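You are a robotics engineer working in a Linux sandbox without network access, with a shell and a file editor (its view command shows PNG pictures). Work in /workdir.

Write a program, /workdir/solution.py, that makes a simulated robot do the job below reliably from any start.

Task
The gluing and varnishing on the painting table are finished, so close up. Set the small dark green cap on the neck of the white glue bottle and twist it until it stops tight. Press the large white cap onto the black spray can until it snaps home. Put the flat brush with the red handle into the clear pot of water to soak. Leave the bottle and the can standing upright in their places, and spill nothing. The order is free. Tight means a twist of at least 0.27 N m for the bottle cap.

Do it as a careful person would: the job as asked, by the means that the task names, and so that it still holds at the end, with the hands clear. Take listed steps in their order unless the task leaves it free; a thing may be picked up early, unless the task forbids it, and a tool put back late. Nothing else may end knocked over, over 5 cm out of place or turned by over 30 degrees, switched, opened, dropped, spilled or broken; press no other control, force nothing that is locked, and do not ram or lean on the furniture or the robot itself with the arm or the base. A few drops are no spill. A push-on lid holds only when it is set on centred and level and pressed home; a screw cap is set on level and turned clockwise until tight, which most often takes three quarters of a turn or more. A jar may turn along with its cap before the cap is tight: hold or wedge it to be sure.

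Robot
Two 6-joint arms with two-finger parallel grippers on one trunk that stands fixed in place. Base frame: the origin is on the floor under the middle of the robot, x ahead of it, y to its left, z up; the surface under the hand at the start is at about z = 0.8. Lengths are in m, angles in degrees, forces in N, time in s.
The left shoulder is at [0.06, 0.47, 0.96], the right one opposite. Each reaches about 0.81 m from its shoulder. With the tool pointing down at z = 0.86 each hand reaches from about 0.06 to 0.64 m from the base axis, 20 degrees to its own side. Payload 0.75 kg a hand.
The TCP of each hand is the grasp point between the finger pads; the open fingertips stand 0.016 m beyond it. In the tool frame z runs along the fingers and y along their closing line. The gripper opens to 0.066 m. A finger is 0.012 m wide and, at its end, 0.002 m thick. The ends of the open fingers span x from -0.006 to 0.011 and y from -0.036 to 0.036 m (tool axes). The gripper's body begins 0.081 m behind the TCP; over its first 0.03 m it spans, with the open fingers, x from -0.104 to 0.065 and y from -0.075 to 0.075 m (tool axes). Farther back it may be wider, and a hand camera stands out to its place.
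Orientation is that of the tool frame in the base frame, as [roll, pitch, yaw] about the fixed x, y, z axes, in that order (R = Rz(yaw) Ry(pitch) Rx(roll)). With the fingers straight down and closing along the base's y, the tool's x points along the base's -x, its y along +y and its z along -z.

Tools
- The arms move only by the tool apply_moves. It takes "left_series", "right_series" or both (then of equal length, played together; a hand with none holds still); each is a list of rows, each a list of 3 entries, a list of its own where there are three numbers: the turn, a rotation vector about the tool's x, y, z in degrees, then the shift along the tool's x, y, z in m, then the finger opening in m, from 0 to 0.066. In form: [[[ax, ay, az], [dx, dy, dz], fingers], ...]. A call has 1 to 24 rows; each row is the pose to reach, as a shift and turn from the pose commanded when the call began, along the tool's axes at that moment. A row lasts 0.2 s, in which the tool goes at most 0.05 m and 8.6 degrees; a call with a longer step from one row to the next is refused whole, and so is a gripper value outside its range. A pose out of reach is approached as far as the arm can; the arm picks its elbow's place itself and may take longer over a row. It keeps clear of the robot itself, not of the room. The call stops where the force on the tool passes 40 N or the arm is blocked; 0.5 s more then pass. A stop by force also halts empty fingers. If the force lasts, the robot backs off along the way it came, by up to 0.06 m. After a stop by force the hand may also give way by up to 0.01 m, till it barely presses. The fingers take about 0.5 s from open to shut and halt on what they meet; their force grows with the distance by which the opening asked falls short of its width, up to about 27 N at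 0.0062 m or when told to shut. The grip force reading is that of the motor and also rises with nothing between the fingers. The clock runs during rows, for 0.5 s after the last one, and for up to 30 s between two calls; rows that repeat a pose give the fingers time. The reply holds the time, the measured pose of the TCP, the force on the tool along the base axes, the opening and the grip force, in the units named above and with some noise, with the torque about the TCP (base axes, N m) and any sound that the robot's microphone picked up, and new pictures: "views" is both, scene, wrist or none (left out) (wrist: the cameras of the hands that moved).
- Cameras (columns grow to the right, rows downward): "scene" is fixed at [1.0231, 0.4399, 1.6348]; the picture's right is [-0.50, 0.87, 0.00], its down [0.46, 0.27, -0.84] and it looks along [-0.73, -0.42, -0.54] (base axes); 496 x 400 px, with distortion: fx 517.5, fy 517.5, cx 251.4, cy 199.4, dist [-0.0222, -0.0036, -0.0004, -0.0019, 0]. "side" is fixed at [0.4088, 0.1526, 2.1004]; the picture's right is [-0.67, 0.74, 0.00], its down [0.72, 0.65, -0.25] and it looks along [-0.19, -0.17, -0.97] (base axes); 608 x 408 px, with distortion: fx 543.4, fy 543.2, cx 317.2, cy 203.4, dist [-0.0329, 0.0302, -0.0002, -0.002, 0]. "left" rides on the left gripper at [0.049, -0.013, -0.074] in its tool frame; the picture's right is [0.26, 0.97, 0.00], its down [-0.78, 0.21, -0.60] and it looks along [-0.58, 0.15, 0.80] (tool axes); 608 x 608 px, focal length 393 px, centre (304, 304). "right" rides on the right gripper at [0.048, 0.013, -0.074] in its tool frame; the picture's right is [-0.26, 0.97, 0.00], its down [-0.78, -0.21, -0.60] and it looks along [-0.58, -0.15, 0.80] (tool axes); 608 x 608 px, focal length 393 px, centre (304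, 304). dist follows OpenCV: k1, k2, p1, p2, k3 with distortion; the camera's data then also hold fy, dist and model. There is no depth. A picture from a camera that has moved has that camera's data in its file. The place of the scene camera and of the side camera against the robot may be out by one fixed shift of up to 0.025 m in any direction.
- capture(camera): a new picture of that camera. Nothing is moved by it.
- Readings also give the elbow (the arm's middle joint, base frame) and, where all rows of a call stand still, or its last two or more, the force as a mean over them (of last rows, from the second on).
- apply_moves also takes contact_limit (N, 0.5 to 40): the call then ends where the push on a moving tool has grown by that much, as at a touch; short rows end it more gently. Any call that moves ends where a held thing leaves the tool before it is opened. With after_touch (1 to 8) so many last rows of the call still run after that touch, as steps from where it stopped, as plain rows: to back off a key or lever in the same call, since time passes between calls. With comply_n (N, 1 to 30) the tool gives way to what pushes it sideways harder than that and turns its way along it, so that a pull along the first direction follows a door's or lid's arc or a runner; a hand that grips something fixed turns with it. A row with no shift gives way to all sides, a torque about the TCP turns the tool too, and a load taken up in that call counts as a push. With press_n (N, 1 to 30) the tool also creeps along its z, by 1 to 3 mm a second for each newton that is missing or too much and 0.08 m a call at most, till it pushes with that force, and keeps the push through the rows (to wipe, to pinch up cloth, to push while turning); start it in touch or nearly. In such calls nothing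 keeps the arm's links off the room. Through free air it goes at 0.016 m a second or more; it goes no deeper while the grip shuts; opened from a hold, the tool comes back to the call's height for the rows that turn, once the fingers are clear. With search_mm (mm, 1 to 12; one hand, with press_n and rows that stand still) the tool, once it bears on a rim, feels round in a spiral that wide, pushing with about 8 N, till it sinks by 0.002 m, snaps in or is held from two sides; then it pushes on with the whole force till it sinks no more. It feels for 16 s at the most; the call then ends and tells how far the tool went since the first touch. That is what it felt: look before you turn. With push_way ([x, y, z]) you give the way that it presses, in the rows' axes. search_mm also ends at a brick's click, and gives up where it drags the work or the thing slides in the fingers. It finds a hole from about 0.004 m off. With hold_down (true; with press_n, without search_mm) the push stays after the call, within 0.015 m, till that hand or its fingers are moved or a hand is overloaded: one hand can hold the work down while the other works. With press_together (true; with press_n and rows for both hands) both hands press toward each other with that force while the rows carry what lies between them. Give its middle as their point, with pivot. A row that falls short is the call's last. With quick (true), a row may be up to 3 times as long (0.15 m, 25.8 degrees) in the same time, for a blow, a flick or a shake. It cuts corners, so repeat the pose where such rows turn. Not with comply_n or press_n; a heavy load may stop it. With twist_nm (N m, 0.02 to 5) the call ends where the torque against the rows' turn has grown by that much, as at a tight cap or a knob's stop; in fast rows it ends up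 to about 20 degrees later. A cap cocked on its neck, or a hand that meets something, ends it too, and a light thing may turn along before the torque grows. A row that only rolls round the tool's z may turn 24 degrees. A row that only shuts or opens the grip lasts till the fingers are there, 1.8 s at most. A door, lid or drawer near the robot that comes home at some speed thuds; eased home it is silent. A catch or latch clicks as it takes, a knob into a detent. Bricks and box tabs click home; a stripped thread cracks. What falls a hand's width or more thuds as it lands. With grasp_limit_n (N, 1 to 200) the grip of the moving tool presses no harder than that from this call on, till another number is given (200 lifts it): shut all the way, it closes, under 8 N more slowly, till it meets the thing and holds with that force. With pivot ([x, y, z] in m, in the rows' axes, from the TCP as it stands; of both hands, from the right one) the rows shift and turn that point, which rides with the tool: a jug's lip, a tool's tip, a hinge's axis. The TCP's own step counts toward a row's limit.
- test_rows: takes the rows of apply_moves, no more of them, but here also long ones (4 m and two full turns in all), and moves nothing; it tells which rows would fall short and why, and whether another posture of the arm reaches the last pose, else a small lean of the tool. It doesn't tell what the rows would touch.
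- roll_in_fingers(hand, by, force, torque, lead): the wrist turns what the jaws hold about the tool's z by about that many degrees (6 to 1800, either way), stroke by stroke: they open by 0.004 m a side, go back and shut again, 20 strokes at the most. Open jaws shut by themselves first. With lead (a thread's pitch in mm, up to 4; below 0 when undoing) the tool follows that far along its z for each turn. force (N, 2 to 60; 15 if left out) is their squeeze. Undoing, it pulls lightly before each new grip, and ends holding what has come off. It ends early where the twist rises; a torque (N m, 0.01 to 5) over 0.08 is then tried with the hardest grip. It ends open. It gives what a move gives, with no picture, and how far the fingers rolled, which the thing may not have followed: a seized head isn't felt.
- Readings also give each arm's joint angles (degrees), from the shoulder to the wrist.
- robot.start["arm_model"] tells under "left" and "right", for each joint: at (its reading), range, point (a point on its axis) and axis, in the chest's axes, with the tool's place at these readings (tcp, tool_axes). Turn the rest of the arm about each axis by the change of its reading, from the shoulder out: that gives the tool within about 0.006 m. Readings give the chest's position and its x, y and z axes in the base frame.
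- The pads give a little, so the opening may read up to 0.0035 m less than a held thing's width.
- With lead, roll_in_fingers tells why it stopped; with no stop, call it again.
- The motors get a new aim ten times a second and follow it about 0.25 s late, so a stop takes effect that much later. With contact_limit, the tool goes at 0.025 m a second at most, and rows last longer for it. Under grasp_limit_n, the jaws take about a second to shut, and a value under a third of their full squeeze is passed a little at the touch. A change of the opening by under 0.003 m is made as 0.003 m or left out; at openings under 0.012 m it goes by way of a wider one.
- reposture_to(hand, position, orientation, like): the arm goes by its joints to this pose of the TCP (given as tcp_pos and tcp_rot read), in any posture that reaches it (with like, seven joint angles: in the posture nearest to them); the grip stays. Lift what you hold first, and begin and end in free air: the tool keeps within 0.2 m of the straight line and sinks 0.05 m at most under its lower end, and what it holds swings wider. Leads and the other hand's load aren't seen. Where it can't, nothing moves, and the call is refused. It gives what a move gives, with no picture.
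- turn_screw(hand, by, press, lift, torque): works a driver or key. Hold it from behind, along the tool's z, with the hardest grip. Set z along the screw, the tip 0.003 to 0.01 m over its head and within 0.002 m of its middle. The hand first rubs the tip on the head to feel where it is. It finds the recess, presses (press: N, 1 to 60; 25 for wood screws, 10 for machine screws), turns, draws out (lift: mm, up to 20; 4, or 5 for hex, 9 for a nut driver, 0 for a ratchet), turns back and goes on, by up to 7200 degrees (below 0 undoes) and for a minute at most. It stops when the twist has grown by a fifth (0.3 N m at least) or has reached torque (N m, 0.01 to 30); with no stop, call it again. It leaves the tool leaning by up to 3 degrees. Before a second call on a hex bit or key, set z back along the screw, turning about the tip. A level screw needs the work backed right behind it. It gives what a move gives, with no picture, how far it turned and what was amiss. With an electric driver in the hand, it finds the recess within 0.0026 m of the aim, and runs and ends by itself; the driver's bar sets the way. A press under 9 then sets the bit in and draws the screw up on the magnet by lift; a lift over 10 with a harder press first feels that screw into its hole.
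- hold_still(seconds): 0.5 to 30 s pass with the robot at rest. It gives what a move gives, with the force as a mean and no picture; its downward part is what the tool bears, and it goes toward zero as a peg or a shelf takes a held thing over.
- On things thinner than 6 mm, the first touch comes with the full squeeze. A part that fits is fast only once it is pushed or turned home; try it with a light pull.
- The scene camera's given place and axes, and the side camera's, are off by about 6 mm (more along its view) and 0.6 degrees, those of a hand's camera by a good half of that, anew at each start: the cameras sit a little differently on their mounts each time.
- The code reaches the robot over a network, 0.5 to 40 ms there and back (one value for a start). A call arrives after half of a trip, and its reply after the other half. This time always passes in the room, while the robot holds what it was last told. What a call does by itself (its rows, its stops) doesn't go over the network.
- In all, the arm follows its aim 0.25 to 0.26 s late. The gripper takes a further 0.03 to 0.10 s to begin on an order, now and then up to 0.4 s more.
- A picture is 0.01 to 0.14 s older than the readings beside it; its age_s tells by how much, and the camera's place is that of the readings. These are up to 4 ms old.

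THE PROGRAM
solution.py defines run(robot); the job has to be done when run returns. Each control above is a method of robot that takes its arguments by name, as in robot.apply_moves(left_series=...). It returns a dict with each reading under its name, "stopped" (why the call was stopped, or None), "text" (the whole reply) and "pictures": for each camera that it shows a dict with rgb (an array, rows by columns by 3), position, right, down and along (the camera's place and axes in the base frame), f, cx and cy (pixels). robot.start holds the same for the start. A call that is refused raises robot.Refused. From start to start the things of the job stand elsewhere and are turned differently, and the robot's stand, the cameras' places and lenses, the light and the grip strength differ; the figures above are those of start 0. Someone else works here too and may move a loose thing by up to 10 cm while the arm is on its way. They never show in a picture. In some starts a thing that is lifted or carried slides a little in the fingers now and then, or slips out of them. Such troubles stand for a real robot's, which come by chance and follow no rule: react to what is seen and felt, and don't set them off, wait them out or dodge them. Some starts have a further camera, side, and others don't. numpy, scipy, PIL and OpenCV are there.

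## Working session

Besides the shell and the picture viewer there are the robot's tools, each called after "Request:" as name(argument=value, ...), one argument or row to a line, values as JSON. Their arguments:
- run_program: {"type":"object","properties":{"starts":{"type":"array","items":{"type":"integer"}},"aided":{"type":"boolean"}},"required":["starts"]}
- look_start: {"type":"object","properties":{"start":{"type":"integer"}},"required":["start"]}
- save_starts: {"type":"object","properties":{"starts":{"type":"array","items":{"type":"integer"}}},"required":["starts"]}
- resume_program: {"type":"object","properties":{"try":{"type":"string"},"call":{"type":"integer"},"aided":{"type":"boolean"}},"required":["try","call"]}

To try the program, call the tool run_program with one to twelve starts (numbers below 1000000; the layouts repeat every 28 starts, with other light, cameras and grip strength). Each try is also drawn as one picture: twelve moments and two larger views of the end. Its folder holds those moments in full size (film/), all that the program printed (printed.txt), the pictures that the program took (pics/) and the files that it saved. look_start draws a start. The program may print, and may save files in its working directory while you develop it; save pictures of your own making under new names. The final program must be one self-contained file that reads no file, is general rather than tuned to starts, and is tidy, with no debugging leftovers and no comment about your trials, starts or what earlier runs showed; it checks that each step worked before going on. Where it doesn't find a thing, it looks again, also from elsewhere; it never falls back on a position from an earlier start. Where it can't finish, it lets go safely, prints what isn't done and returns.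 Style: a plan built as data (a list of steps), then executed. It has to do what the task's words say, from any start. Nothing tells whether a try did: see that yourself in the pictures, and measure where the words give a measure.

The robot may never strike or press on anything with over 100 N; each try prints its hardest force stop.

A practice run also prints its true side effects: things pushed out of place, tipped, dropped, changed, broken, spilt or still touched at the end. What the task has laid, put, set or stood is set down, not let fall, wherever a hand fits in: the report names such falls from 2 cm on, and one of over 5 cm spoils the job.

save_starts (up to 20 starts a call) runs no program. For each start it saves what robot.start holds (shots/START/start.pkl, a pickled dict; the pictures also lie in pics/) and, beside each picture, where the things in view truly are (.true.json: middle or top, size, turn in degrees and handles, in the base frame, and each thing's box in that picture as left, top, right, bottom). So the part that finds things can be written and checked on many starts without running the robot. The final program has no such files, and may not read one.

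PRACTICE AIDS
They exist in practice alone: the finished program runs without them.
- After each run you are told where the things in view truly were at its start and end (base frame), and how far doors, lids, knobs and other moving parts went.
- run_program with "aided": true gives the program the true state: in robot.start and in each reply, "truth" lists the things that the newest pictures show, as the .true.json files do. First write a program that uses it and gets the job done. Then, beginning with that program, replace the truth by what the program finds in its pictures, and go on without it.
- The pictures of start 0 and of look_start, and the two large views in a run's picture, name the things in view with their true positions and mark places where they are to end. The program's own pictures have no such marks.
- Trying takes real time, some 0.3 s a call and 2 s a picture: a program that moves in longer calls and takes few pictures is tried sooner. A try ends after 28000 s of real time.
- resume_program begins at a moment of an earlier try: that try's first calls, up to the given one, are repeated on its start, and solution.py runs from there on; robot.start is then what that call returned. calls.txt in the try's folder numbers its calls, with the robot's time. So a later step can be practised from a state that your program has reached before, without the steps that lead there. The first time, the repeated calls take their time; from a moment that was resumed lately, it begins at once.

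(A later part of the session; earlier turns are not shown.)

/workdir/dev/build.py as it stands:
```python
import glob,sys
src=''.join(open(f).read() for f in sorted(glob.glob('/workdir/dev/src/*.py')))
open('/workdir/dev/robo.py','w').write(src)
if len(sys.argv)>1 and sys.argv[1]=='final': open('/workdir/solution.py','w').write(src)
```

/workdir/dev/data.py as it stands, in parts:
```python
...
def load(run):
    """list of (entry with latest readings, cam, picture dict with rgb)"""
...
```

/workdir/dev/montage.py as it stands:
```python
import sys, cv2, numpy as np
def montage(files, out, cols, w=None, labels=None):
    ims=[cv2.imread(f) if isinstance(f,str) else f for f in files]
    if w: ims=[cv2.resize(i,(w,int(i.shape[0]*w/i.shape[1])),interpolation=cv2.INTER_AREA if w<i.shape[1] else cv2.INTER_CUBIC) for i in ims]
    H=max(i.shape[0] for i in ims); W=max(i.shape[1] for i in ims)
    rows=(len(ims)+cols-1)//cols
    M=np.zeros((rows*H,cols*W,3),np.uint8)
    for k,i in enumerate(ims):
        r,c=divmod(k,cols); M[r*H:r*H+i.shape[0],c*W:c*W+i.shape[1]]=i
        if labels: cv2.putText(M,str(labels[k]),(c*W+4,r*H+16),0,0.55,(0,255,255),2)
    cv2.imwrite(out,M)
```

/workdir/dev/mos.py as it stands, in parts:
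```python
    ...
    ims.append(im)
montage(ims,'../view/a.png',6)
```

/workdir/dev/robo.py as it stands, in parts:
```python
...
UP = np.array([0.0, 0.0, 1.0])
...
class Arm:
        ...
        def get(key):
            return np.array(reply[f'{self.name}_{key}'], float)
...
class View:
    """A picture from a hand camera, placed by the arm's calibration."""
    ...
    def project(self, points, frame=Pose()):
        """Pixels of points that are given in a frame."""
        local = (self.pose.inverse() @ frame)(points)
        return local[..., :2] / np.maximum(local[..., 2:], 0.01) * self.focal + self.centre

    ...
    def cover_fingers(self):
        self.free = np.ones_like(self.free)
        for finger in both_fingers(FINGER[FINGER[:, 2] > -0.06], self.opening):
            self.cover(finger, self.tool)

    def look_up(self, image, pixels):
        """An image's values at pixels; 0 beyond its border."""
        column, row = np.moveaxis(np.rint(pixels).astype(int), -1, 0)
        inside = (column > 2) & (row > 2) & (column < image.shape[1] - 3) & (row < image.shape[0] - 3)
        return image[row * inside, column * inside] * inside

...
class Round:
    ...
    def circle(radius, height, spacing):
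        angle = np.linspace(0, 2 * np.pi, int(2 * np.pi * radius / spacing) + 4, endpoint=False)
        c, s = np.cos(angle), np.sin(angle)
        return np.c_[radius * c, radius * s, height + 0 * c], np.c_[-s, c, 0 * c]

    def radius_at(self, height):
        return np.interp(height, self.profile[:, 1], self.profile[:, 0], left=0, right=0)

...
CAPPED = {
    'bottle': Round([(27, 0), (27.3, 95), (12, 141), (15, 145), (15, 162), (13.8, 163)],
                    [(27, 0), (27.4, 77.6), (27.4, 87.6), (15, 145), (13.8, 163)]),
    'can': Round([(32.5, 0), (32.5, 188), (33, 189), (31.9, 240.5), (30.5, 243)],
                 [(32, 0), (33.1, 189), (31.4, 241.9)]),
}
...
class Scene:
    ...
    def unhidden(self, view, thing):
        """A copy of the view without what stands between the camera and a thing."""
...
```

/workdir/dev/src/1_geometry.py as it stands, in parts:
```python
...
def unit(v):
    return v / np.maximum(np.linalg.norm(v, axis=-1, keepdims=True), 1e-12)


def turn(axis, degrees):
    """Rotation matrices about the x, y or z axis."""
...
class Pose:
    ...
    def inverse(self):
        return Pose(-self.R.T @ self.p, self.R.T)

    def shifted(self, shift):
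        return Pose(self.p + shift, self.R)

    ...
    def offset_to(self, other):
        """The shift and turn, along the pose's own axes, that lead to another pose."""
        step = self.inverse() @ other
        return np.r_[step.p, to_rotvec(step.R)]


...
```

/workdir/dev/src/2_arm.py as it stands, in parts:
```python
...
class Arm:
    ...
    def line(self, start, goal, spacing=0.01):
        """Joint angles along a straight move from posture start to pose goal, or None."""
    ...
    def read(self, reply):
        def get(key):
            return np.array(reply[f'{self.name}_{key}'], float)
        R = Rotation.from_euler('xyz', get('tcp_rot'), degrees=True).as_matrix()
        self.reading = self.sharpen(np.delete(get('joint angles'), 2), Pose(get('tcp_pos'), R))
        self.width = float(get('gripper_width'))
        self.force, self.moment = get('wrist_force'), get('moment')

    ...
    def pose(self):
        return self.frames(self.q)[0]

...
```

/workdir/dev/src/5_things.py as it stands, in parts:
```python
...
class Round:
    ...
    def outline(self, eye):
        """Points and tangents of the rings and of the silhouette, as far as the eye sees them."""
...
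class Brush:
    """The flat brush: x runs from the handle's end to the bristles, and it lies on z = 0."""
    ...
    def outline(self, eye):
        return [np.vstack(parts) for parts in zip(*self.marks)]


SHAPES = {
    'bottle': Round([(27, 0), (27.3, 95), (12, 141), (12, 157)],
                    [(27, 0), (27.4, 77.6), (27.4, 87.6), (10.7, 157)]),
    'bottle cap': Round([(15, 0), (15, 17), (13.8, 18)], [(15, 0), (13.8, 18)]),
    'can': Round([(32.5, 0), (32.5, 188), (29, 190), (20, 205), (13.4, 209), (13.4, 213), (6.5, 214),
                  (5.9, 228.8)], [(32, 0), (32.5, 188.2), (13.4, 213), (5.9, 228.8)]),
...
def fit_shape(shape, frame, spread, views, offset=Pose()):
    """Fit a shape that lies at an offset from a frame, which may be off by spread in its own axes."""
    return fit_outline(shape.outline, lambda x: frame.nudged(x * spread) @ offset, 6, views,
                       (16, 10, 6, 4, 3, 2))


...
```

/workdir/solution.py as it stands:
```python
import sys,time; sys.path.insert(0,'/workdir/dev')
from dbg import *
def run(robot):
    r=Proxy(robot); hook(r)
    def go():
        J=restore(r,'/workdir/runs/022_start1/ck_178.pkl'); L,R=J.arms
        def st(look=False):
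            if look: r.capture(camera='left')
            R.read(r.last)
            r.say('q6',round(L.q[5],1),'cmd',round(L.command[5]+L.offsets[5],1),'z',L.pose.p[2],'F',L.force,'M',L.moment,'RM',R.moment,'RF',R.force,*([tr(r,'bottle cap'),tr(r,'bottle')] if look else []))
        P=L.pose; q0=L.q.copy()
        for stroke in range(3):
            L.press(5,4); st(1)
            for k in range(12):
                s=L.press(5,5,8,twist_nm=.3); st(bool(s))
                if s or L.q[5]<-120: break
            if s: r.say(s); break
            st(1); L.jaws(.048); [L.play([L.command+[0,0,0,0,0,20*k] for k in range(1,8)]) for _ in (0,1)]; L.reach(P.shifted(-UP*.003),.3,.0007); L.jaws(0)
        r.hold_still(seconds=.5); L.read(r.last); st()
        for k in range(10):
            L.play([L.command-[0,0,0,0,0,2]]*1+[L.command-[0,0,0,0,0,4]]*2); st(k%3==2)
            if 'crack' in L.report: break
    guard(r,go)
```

```bash
cd /workdir; d=$(ls -d runs/* | tail -1); cat $d/dev.txt | cut -c1-260
```

```text
180 q6 150.2 cmd 150.4 z 0.9689 F [9.7, -11.9, 10.8] M [0.45, 0.47, -0.03] RM [0.21, -0.45, -0.09] RF [1.3, 2.4, -0.6] ([0.339, 0.103, 0.957], -41.0, 0) ([0.339, 0.104, 0.878], 85.0, 0)
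181 q6 110.8 cmd 111.0 z 0.9684 F [9.8, -13.9, 12.1] M [0.48, 0.38, -0.01] RM [-0.11, 0.08, -0.06] RF [1.1, 2.4, -0.5]
182 q6 70.5 cmd 70.7 z 0.9681 F [9.6, -12.9, 13.9] M [0.69, 0.34, 0.01] RM [-0.09, -0.21, 0.06] RF [2.2, -0.1, 0.7]
183 q6 30.6 cmd 30.8 z 0.9676 F [3.7, -5.6, 7.1] M [0.07, -0.13, 0.07] RM [-0.19, -0.07, -0.11] RF [0.3, 1.5, 0.4]
184 q6 -9.2 cmd -9.0 z 0.9669 F [4.9, -9.7, 9.7] M [0.32, 0.2, 0.01] RM [-0.12, -0.16, -0.18] RF [0.5, 2.0, 0.7]
185 q6 -49.4 cmd -49.2 z 0.9663 F [5.0, -8.2, 12.5] M [0.45, 0.41, 0.06] RM [-0.07, -0.27, 0.02] RF [1.2, 0.7, 0.1]
186 q6 -89.5 cmd -89.3 z 0.9654 F [7.3, -11.9, 17.1] M [0.49, 0.56, 0.05] RM [-0.11, -0.12, 0.05] RF [1.1, -0.2, -0.1]
187 q6 -129.5 cmd -129.3 z 0.9647 F [2.0, -4.6, 13.0] M [0.23, 0.25, 0.05] RM [-0.06, 0.02, -0.08] RF [1.4, 1.2, 0.9]
188 q6 -129.5 cmd -129.3 z 0.9647 F [2.0, -4.6, 13.0] M [0.23, 0.25, 0.05] RM [-0.06, 0.02, -0.08] RF [1.4, 1.2, 0.9] ([0.339, 0.104, 0.954], 39.0, 0) ([0.339, 0.104, 0.878], 85.0, 0)
189 jaws left 0.048 -> 0.0475 at [0.3346, 0.1047, 0.9648]
196 reach left [0.3352, 0.1076, 0.9676] calls 5 err [0.1, 0.4, 1.7] [-0.2, -0.3, 0.0] q [53.0, 21.0, 80.0, 0.0, 80.0, 150.0]
197 jaws left 0 -> 0.0283 at [0.3347, 0.1075, 0.9662]
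199 q6 150.0 cmd 150.5 z 0.9655 F [9.9, -13.2, 10.0] M [0.49, 0.28, -0.02] RM [0.24, -0.57, -0.08] RF [0.5, 1.0, -5.6] ([0.337, 0.104, 0.955], 39.0, 1) ([0.338, 0.104, 0.88], 85.0, 0)
200 q6 110.0 cmd 110.5 z 0.9641 F [2.0, -2.9, 2.7] M [-0.08, -0.21, 0.03] RM [-0.12, 0.09, -0.12] RF [0.4, 1.5, -3.9]
201 q6 70.1 cmd 70.6 z 0.9632 F [3.4, -5.0, 6.4] M [0.07, -0.08, 0.03] RM [-0.24, 0.02, -0.1] RF [0.5, 1.4, -4.7]
202 q6 30.1 cmd 30.6 z 0.9627 F [2.6, -5.7, 7.5] M [0.1, 0.06, 0.04] RM [-0.17, -0.15, -0.18] RF [-0.1, 1.4, -4.7]
203 q6 -9.8 cmd -9.3 z 0.9621 F [8.9, -14.5, 15.0] M [0.37, 0.38, 0.08] RM [-0.21, -0.2, 0.07] RF [0.3, 1.0, -5.5]
204 q6 -49.9 cmd -49.4 z 0.9614 F [1.9, -6.0, 6.5] M [-0.11, 0.05, 0.08] RM [-0.26, 0.0, -0.1] RF [0.6, 1.3, -5.1]
205 q6 -89.2 cmd -88.7 z 0.9606 F [3.8, -7.6, 10.6] M [-0.12, 0.23, 0.21] RM [-0.2, 0.03, -0.16] RF [0.6, 1.8, -4.5]
206 q6 -127.8 cmd -127.3 z 0.9599 F [3.4, -7.9, 12.2] M [0.2, 0.52, 0.59] RM [-0.19, -0.13, -0.51] RF [1.2, 2.7, -5.3]
207 q6 -127.8 cmd -127.3 z 0.9599 F [3.4, -7.9, 12.2] M [0.2, 0.52, 0.59] RM [-0.19, -0.13, -0.51] RF [1.2, 2.7, -5.3] ([0.335, 0.103, 0.951], 132.0, 0) ([0.336, 0.103, 0.878], 80.0, 0)
208 jaws left 0.048 -> 0.0483 at [0.3336, 0.1079, 0.9564]
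213 reach left [0.3352, 0.1076, 0.9676] calls 3 err [0.3, 0.4, 5.3] [-0.5, -0.8, 0.1] q [53.0, 21.0, 79.0, 0.0, 81.0, 150.0]
214 jaws left 0 -> 0.0285 at [0.3349, 0.1073, 0.963]
216 q6 149.8 cmd 152.0 z 0.9627 F [9.2, -13.3, 7.3] M [0.5, 0.37, -0.07] RM [0.13, -0.43, 0.0] RF [2.1, 0.5, -5.5] ([0.338, 0.103, 0.953], 133.0, 1) ([0.338, 0.103, 0.88], 80.0, 1)
217    >> apply_moves ['stopped in row 3 (left hand): the torque grew by the amount asked; the commanded pose is now the measured one']
218 q6 142.0 cmd 144.2 z 0.9618 F [0.4, 1.0, -0.2] M [-0.29, -0.32, -0.57] RM [0.26, -0.27, 0.3] RF [-1.0, -3.0, 0.5] ([0.338, 0.102, 0.952], 137.0, 1) ([0.338, 0.102, 0.88], 80.0, 1)
218 stopped in row 3 (left hand): the torque grew by the amount asked; the commanded pose is now the measured one
219 q6 142.1 cmd 144.2 z 0.9617 F [0.2, 0.6, 0.3] M [-0.21, -0.15, -0.57] RM [0.26, -0.18, 0.3] RF [-1.3, -3.7, -0.2]
220 q6 141.5 cmd 140.2 z 0.9617 F [0.8, -1.0, 0.0] M [0.12, 0.26, 0.24] RM [0.05, -0.23, -0.2] RF [-1.1, -2.1, -0.1]
221 q6 138.4 cmd 136.2 z 0.9617 F [-2.4, 2.6, 0.9] M [-0.08, 0.14, 0.47] RM [-0.06, -0.15, -0.32] RF [-1.3, -3.5, 0.2]
223 q6 134.8 cmd 132.2 z 0.9616 F [-2.1, 2.3, 0.1] M [-0.08, 0.12, 0.58] RM [-0.05, -0.13, -0.39] RF [-0.4, -2.1, 0.0] ([0.338, 0.102, 0.952], 135.0, 0) ([0.337, 0.102, 0.879], 80.0, 0)
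224 q6 130.4 cmd 128.2 z 0.9617 F [-3.3, 3.3, 0.4] M [-0.25, -0.07, 0.63] RM [-0.08, -0.1, -0.43] RF [-1.1, -1.0, 0.0]
225 q6 126.8 cmd 124.2 z 0.9617 F [-2.8, 4.0, 0.3] M [-0.08, -0.03, 0.59] RM [-0.05, -0.11, -0.4] RF [-0.4, -2.0, 0.5]
227 q6 122.2 cmd 120.2 z 0.9616 F [4.4, -5.8, 3.7] M [0.39, 0.18, 0.47] RM [0.01, -0.22, -0.34] RF [-0.8, -0.5, -0.1] ([0.337, 0.101, 0.952], 132.0, 1) ([0.338, 0.102, 0.879], 79.0, 1)
228 q6 118.2 cmd 116.2 z 0.9616 F [2.1, -1.6, 0.0] M [0.03, 0.17, 0.44] RM [0.03, -0.18, -0.34] RF [-1.1, -1.9, -0.5]
229 q6 113.8 cmd 112.2 z 0.9615 F [3.1, -3.7, 0.7] M [0.07, 0.24, 0.4] RM [0.08, -0.14, -0.36] RF [-1.3, -1.0, 0.4]
231 q6 110.0 cmd 108.2 z 0.9615 F [-1.8, 3.8, -0.1] M [-0.05, 0.05, 0.39] RM [0.02, -0.07, -0.33] RF [-1.7, -2.1, -0.2] ([0.336, 0.101, 0.952], 132.0, 1) ([0.337, 0.102, 0.879], 79.0, 1)
232 q6 106.5 cmd 104.2 z 0.9614 F [2.8, -2.4, 0.8] M [0.12, 0.23, 0.57] RM [0.0, -0.16, -0.52] RF [-1.4, -1.4, -1.6]
```

```bash
cd /workdir/dev; cat data.py; cat > rv.py <<'E'
"""views of a dev run, with the calibration of its checkpoint"""
from dbg import *
import glob,json,re
from PIL import Image
def views(run,ck=None):
    run='/workdir/runs/'+run; log=pickle.load(open(run+'/log.pkl','rb'))
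    J=pickle.load(open(ck or sorted(glob.glob(run+'/ck_*.pkl'))[0],'rb'))[0]
    fs=sorted(f for f in glob.glob(run+'/pics/*.png') if not f.split('/')[-1].startswith('000')); V={}; k=0
    for l in log:
        if 'left_tcp_pos' in l:
            for a in J.arms: a.read(l)
        if l['call']=='capture':
            (c,p),=l['pictures'].items(); p=dict(p,rgb=np.array(Image.open(fs[k]).convert('RGB'))); k+=1
            v=View(getattr(J,c),p); v.cover_fingers(); v.truth={t['name']:t for t in l.get('truth') or []}; V[l['n']]=v
    return J,V
E
cat > t2.py <<'E'
from rv import *
from montage import montage
J,V=views('022_start1'); ims=[]
for n in (152,154):
    v=V[n]; c=np.array([.3358,.1055,.8012]); d=unit((c-v.pose.p)*[1,1,0]); s=np.cross(d,UP); D=np.linalg.norm((c-v.pose.p)[:2])
    r=np.arange(-.036,.036,.0002); z=np.arange(.175,.04,-.0002)
    # silhouette points of a cylinder of radius r
    P=c+s*(r*np.sqrt(1-(r/D)**2))[None,:,None]-d*(r*r/D)[None,:,None]+UP*z[:,None,None]
    im=cv2.remap(v.rgb[...,::-1],v.project(P).astype(np.float32),None,cv2.INTER_CUBIC); im=np.ascontiguousarray(im)
    for k in range(50,175,10): y=int((175-k)*5); cv2.line(im,(0,y),(12,y),(0,0,255)); cv2.putText(im,str(k),(14,y+4),0,.4,(0,0,255))
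    for rr,zz in CAPPED['bottle'].profile*1000:
        for sg in(1,-1): cv2.circle(im,(int((36+sg*rr)*5),int((175-zz)*5)),2,(0,0,255),-1)
    for k in range(-30,31,10): cv2.line(im,(int((36+k)*5),0),(int((36+k)*5),8),(0,0,255))
    ims.append(im)
    g=cv2.GaussianBlur(im.astype(np.float32),(0,0),2); e=np.linalg.norm(np.gradient(g,axis=1),axis=2)
    for k in range(60,166,5):
        row=e[int((175-k)*5)]; r0=CAPPED['bottle'].radius_at(k/1000)*1000; o=[]
        for sg in(-1,1):
            idx=((36+sg*np.arange(r0-6,r0+4,.2))*5).astype(int); o.append(idx[row[idx].argmax()]/5-36)
        print(n,k,'model %.1f'%r0,'r %.1f mid %.1f'%((o[1]-o[0])/2,(o[1]+o[0])/2))
montage(ims,'../view/a.png',2)
E
python t2.py
```

```text
import pickle,glob,json,numpy as np,cv2,os
def load(run):
    """list of (entry with latest readings, cam, picture dict with rgb)"""
    log=pickle.load(open(run+'/log.pkl','rb')); files=sorted(glob.glob(run+'/pics/*.png')); out=[]; last=None
    byc={c:[f for f in files if f.endswith('_'+c+'.png')] for c in('left','right','scene','side')}
    for e in log:
        if 'left_tcp_pos' in e: last=e
        for c,p in e['pictures'].items():
            f=byc[c].pop(0); p=dict(p); p['rgb']=cv2.imread(f)[...,::-1].copy(); p['file']=f; p['truth']=e.get('truth'); p['n']=e['n']
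            out.append((last,c,p))
    truth={}
    for e in log:
        for t in e.get('truth') or []: truth.setdefault(t['name'],t)
    start=dict(log[0]); start['pictures']={c:p for l,c,p in out if p['n']==0}
    return start,out,truth
152 60 model 27.2 r 28.4 mid -1.4
152 65 model 27.2 r 24.6 mid 2.6
152 70 model 27.2 r 28.3 mid -1.5
152 75 model 27.2 r 27.0 mid -0.2
152 80 model 27.3 r 27.1 mid -0.1
152 85 model 27.3 r 26.7 mid -0.1
152 90 model 27.3 r 26.6 mid -0.2
152 95 model 27.3 r 27.1 mid -0.7
152 100 model 25.6 r 25.3 mid -0.1
152 105 model 24.0 r 22.6 mid -1.4
152 110 model 22.3 r 21.1 mid -1.5
152 115 model 20.6 r 19.6 mid -1.4
152 120 model 19.0 r 17.6 mid -1.4
152 125 model 17.3 r 15.5 mid -1.3
152 130 model 15.7 r 13.9 mid -1.5
152 135 model 14.0 r 12.8 mid -0.0
152 140 model 12.3 r 12.1 mid -0.5
152 145 model 15.0 r 13.3 mid -1.9
152 150 model 15.0 r 13.7 mid -1.5
152 155 model 15.0 r 13.6 mid -1.4
152 160 model 15.0 r 13.6 mid -1.4
152 165 model 0.0 r -2.6 mid -3.4
154 60 model 27.2 r 26.7 mid -0.5
154 65 model 27.2 r 26.9 mid -0.3
154 70 model 27.2 r 26.3 mid -1.1
154 75 model 27.2 r 26.1 mid -1.3
154 80 model 27.3 r 26.0 mid -1.4
154 85 model 27.3 r 25.9 mid -1.3
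154 90 model 27.3 r 25.5 mid -1.7
154 95 model 27.3 r 27.3 mid -0.5
154 100 model 25.6 r 24.4 mid -1.4
154 105 model 24.0 r 22.9 mid -1.5
154 110 model 22.3 r 21.3 mid -1.5
154 115 model 20.6 r 19.7 mid -1.3
154 120 model 19.0 r 18.9 mid -1.7
154 125 model 17.3 r 16.4 mid -1.2
154 130 model 15.7 r 14.4 mid -1.0
154 135 model 14.0 r 12.2 mid -0.2
154 140 model 12.3 r 12.0 mid -0.6
154 145 model 15.0 r 13.4 mid -2.0
154 150 model 15.0 r 14.0 mid -1.2
154 155 model 15.0 r 14.6 mid -0.4
154 160 model 15.0 r 13.6 mid -1.4
154 165 model 0.0 r 0.0 mid 0.0
```

View /workdir/view/a.png

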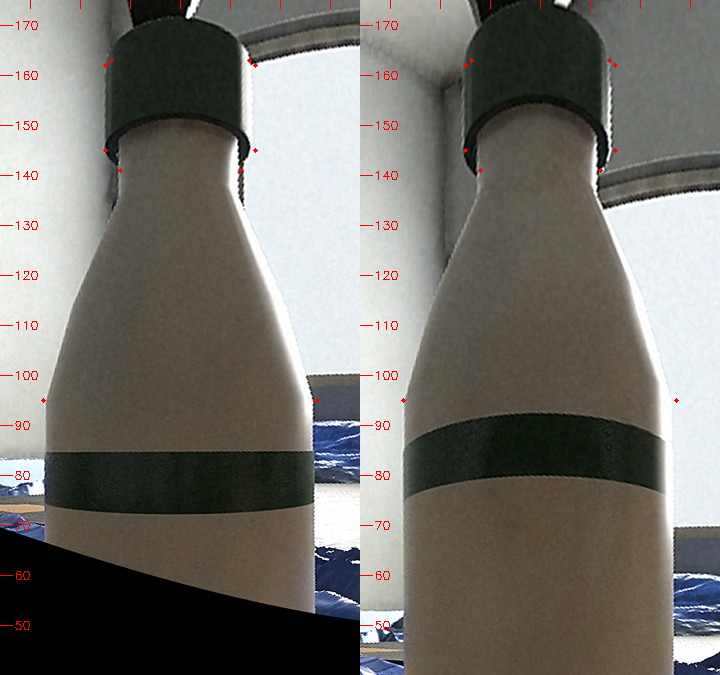

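```bash
cd /workdir/dev; cat > t2.py <<'E'
from rv import *
from montage import montage
J,V=views('022_start1')
ns=(54,142,86,89,92)
montage([V[n].rgb[...,::-1].copy() for n in ns],'../view/a.png',3,w=480,labels=ns)
E
python t2.py
```

```text
(no output)
```

View /workdir/view/a.png

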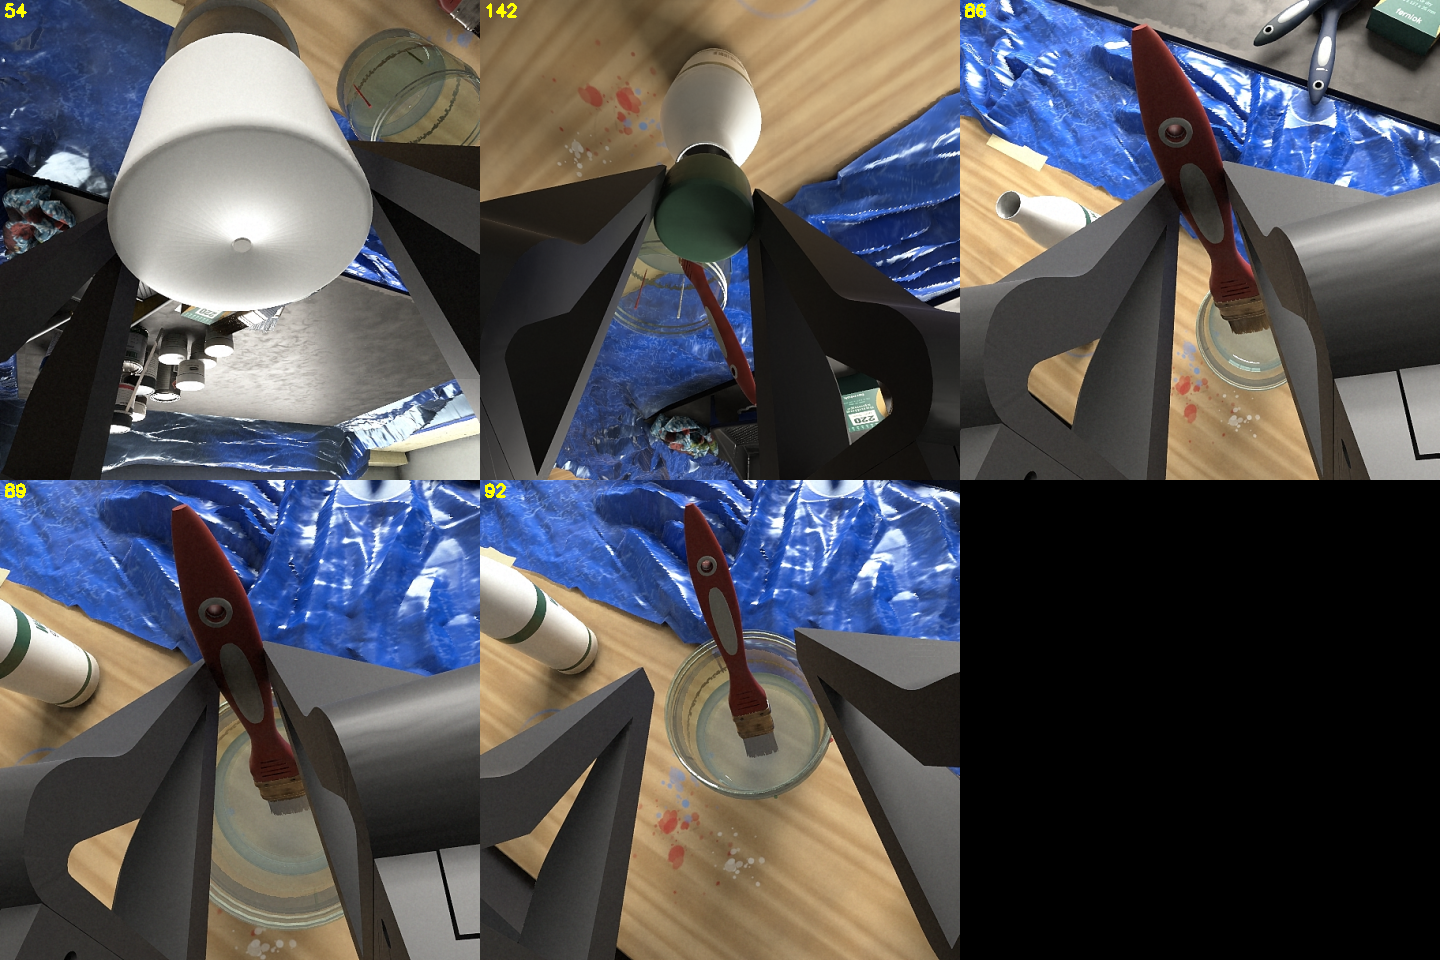

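```bash
cd /workdir/dev; sed -i "s/(27.3, 95), (12, 141), (12, 157)/(27.2, 95), (12, 138), (12, 157)/" src/5_things.py; python build.py; cat > t2.py <<'E'
from rv import *
from montage import montage
np.set_printoptions(precision=1,suppress=True)
J,V=views('022_start1'); ims=[]
for n,ck,name in ((54,47,'can'),(142,136,'bottle'),(86,79,'pot')):
    K=pickle.load(open('../runs/022_start1/ck_%03d.pkl'%ck,'rb'))[0]; v=V[n]; arm=getattr(K,v.arm.name); v.arm=arm; arm.reading=v.reading; t=K.things[name]; t.shape=SHAPES[name]
    u=K.unhidden(v,t); sp=np.array([.003,.003,.001,0,0,0])
    pts=t.shape.outline((t.pose.inverse()@u.pose).p)[0]; print(name,'visible',u.look_up(u.free,u.project(pts,t.pose)).sum(),'of',len(pts))
    p,s=fit_shape(t.shape,t.pose,sp,[u]); print('  true %.2f'%s,(p.p-t.pose.p)*1e3)
    im=u.rgb[...,::-1].copy(); im[u.free==0]//=2
    for q in u.project(pts,p).clip(-1e4,1e4): cv2.circle(im,tuple(int(k) for k in q),1,(0,0,255),-1)
    ims.append(im)
    for d in (.01,.02,.04,.08):
        o=[]
        for a in range(0,360,45):
            g=t.pose.shifted(d*turn('z',a)[:,0]); p,s=fit_shape(t.shape,g,sp,[u]); o.append('%.2f/%2.0f'%(s,1e3*np.linalg.norm((p.p-g.p)[:2])))
        print('  off',d,*o)
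K=pickle.load(open('../runs/022_start1/ck_092.pkl','rb'))[0]; v=V[92]; b=K.brush
sp=np.array([.004,.006,.006,15,5,5])
p,s=fit_shape(b.shape,b.pose,sp,[v]); print('brush',s,b.pose.offset_to(p)*[1e3,1e3,1e3,1,1,1],p.p*1e3,(p([Brush.TIP])[0]-K.pot.pose.p)*1e3)
im=v.rgb[...,::-1].copy()
for q in v.project(b.shape.outline(0)[0],p): cv2.circle(im,tuple(int(k) for k in q),1,(0,255,0),-1)
ims.append(im)
montage(ims,'../view/a.png',4,w=400)
E
python t2.py
```

```text
can visible 71 of 328
  true 0.61 [-0.3 -0.5 -0.1]
  off 0.01 0.43/ 5 0.54/ 7 0.37/ 6 0.34/ 5 0.45/ 1 0.40/ 5 0.37/ 4 0.57/ 8
  off 0.02 0.50/ 2 0.36/ 7 0.15/ 2 0.30/ 2 0.30/ 1 0.34/ 1 0.17/ 2 0.08/ 1
  off 0.04 0.56/ 6 0.52/ 7 0.20/ 2 0.07/ 2 0.20/ 2 0.19/ 2 0.19/ 1 0.19/ 2
  off 0.08 0.00/ 0 0.00/ 0 0.17/ 4 0.12/ 1 0.00/ 0 0.00/ 0 0.21/ 3 0.19/ 2
bottle visible 165 of 220
  true 0.89 [-0.2  0.3 -1. ]
  off 0.01 0.46/ 8 0.90/10 0.36/ 5 0.89/10 0.28/ 3 0.13/ 4 0.35/ 6 0.90/10
  off 0.02 0.27/ 6 0.03/ 1 0.10/ 4 0.16/ 5 0.25/ 1 0.13/ 4 0.27/ 3 0.27/11
  off 0.04 0.05/ 3 0.15/ 4 0.22/ 4 0.09/ 2 0.18/ 2 0.11/ 1 0.12/ 7 0.07/ 4
  off 0.08 0.11/ 0 0.12/ 3 0.12/ 1 0.09/ 3 0.09/ 1 0.10/ 2 0.18/ 4 0.21/ 3
pot visible 83 of 293
  true 0.72 [ 0.8 -0.2 -0.1]
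  off 0.01 0.53/ 7 0.51/ 4 0.44/ 1 0.45/ 2 0.42/ 3 0.42/ 6 0.71/ 9 0.71/ 9
  off 0.02 0.35/ 4 0.24/ 4 0.20/ 3 0.49/ 7 0.42/ 5 0.39/ 8 0.32/ 8 0.39/ 9
  off 0.04 0.00/ 0 0.12/ 1 0.09/ 3 0.10/ 4 0.17/ 3 0.12/ 4 0.00/ 0 0.00/ 0
  off 0.08 0.00/ 0 0.53/ 1 0.05/ 3 0.12/ 3 0.22/ 3 0.13/ 3 0.03/ 1 0.00/ 0
brush 0.8585858585858586 [ 2.7  0.  -2.8 -2.  -1.1  0.5] [423.1  27.3 897.5] [-9.5 -9.2  8.6]
```

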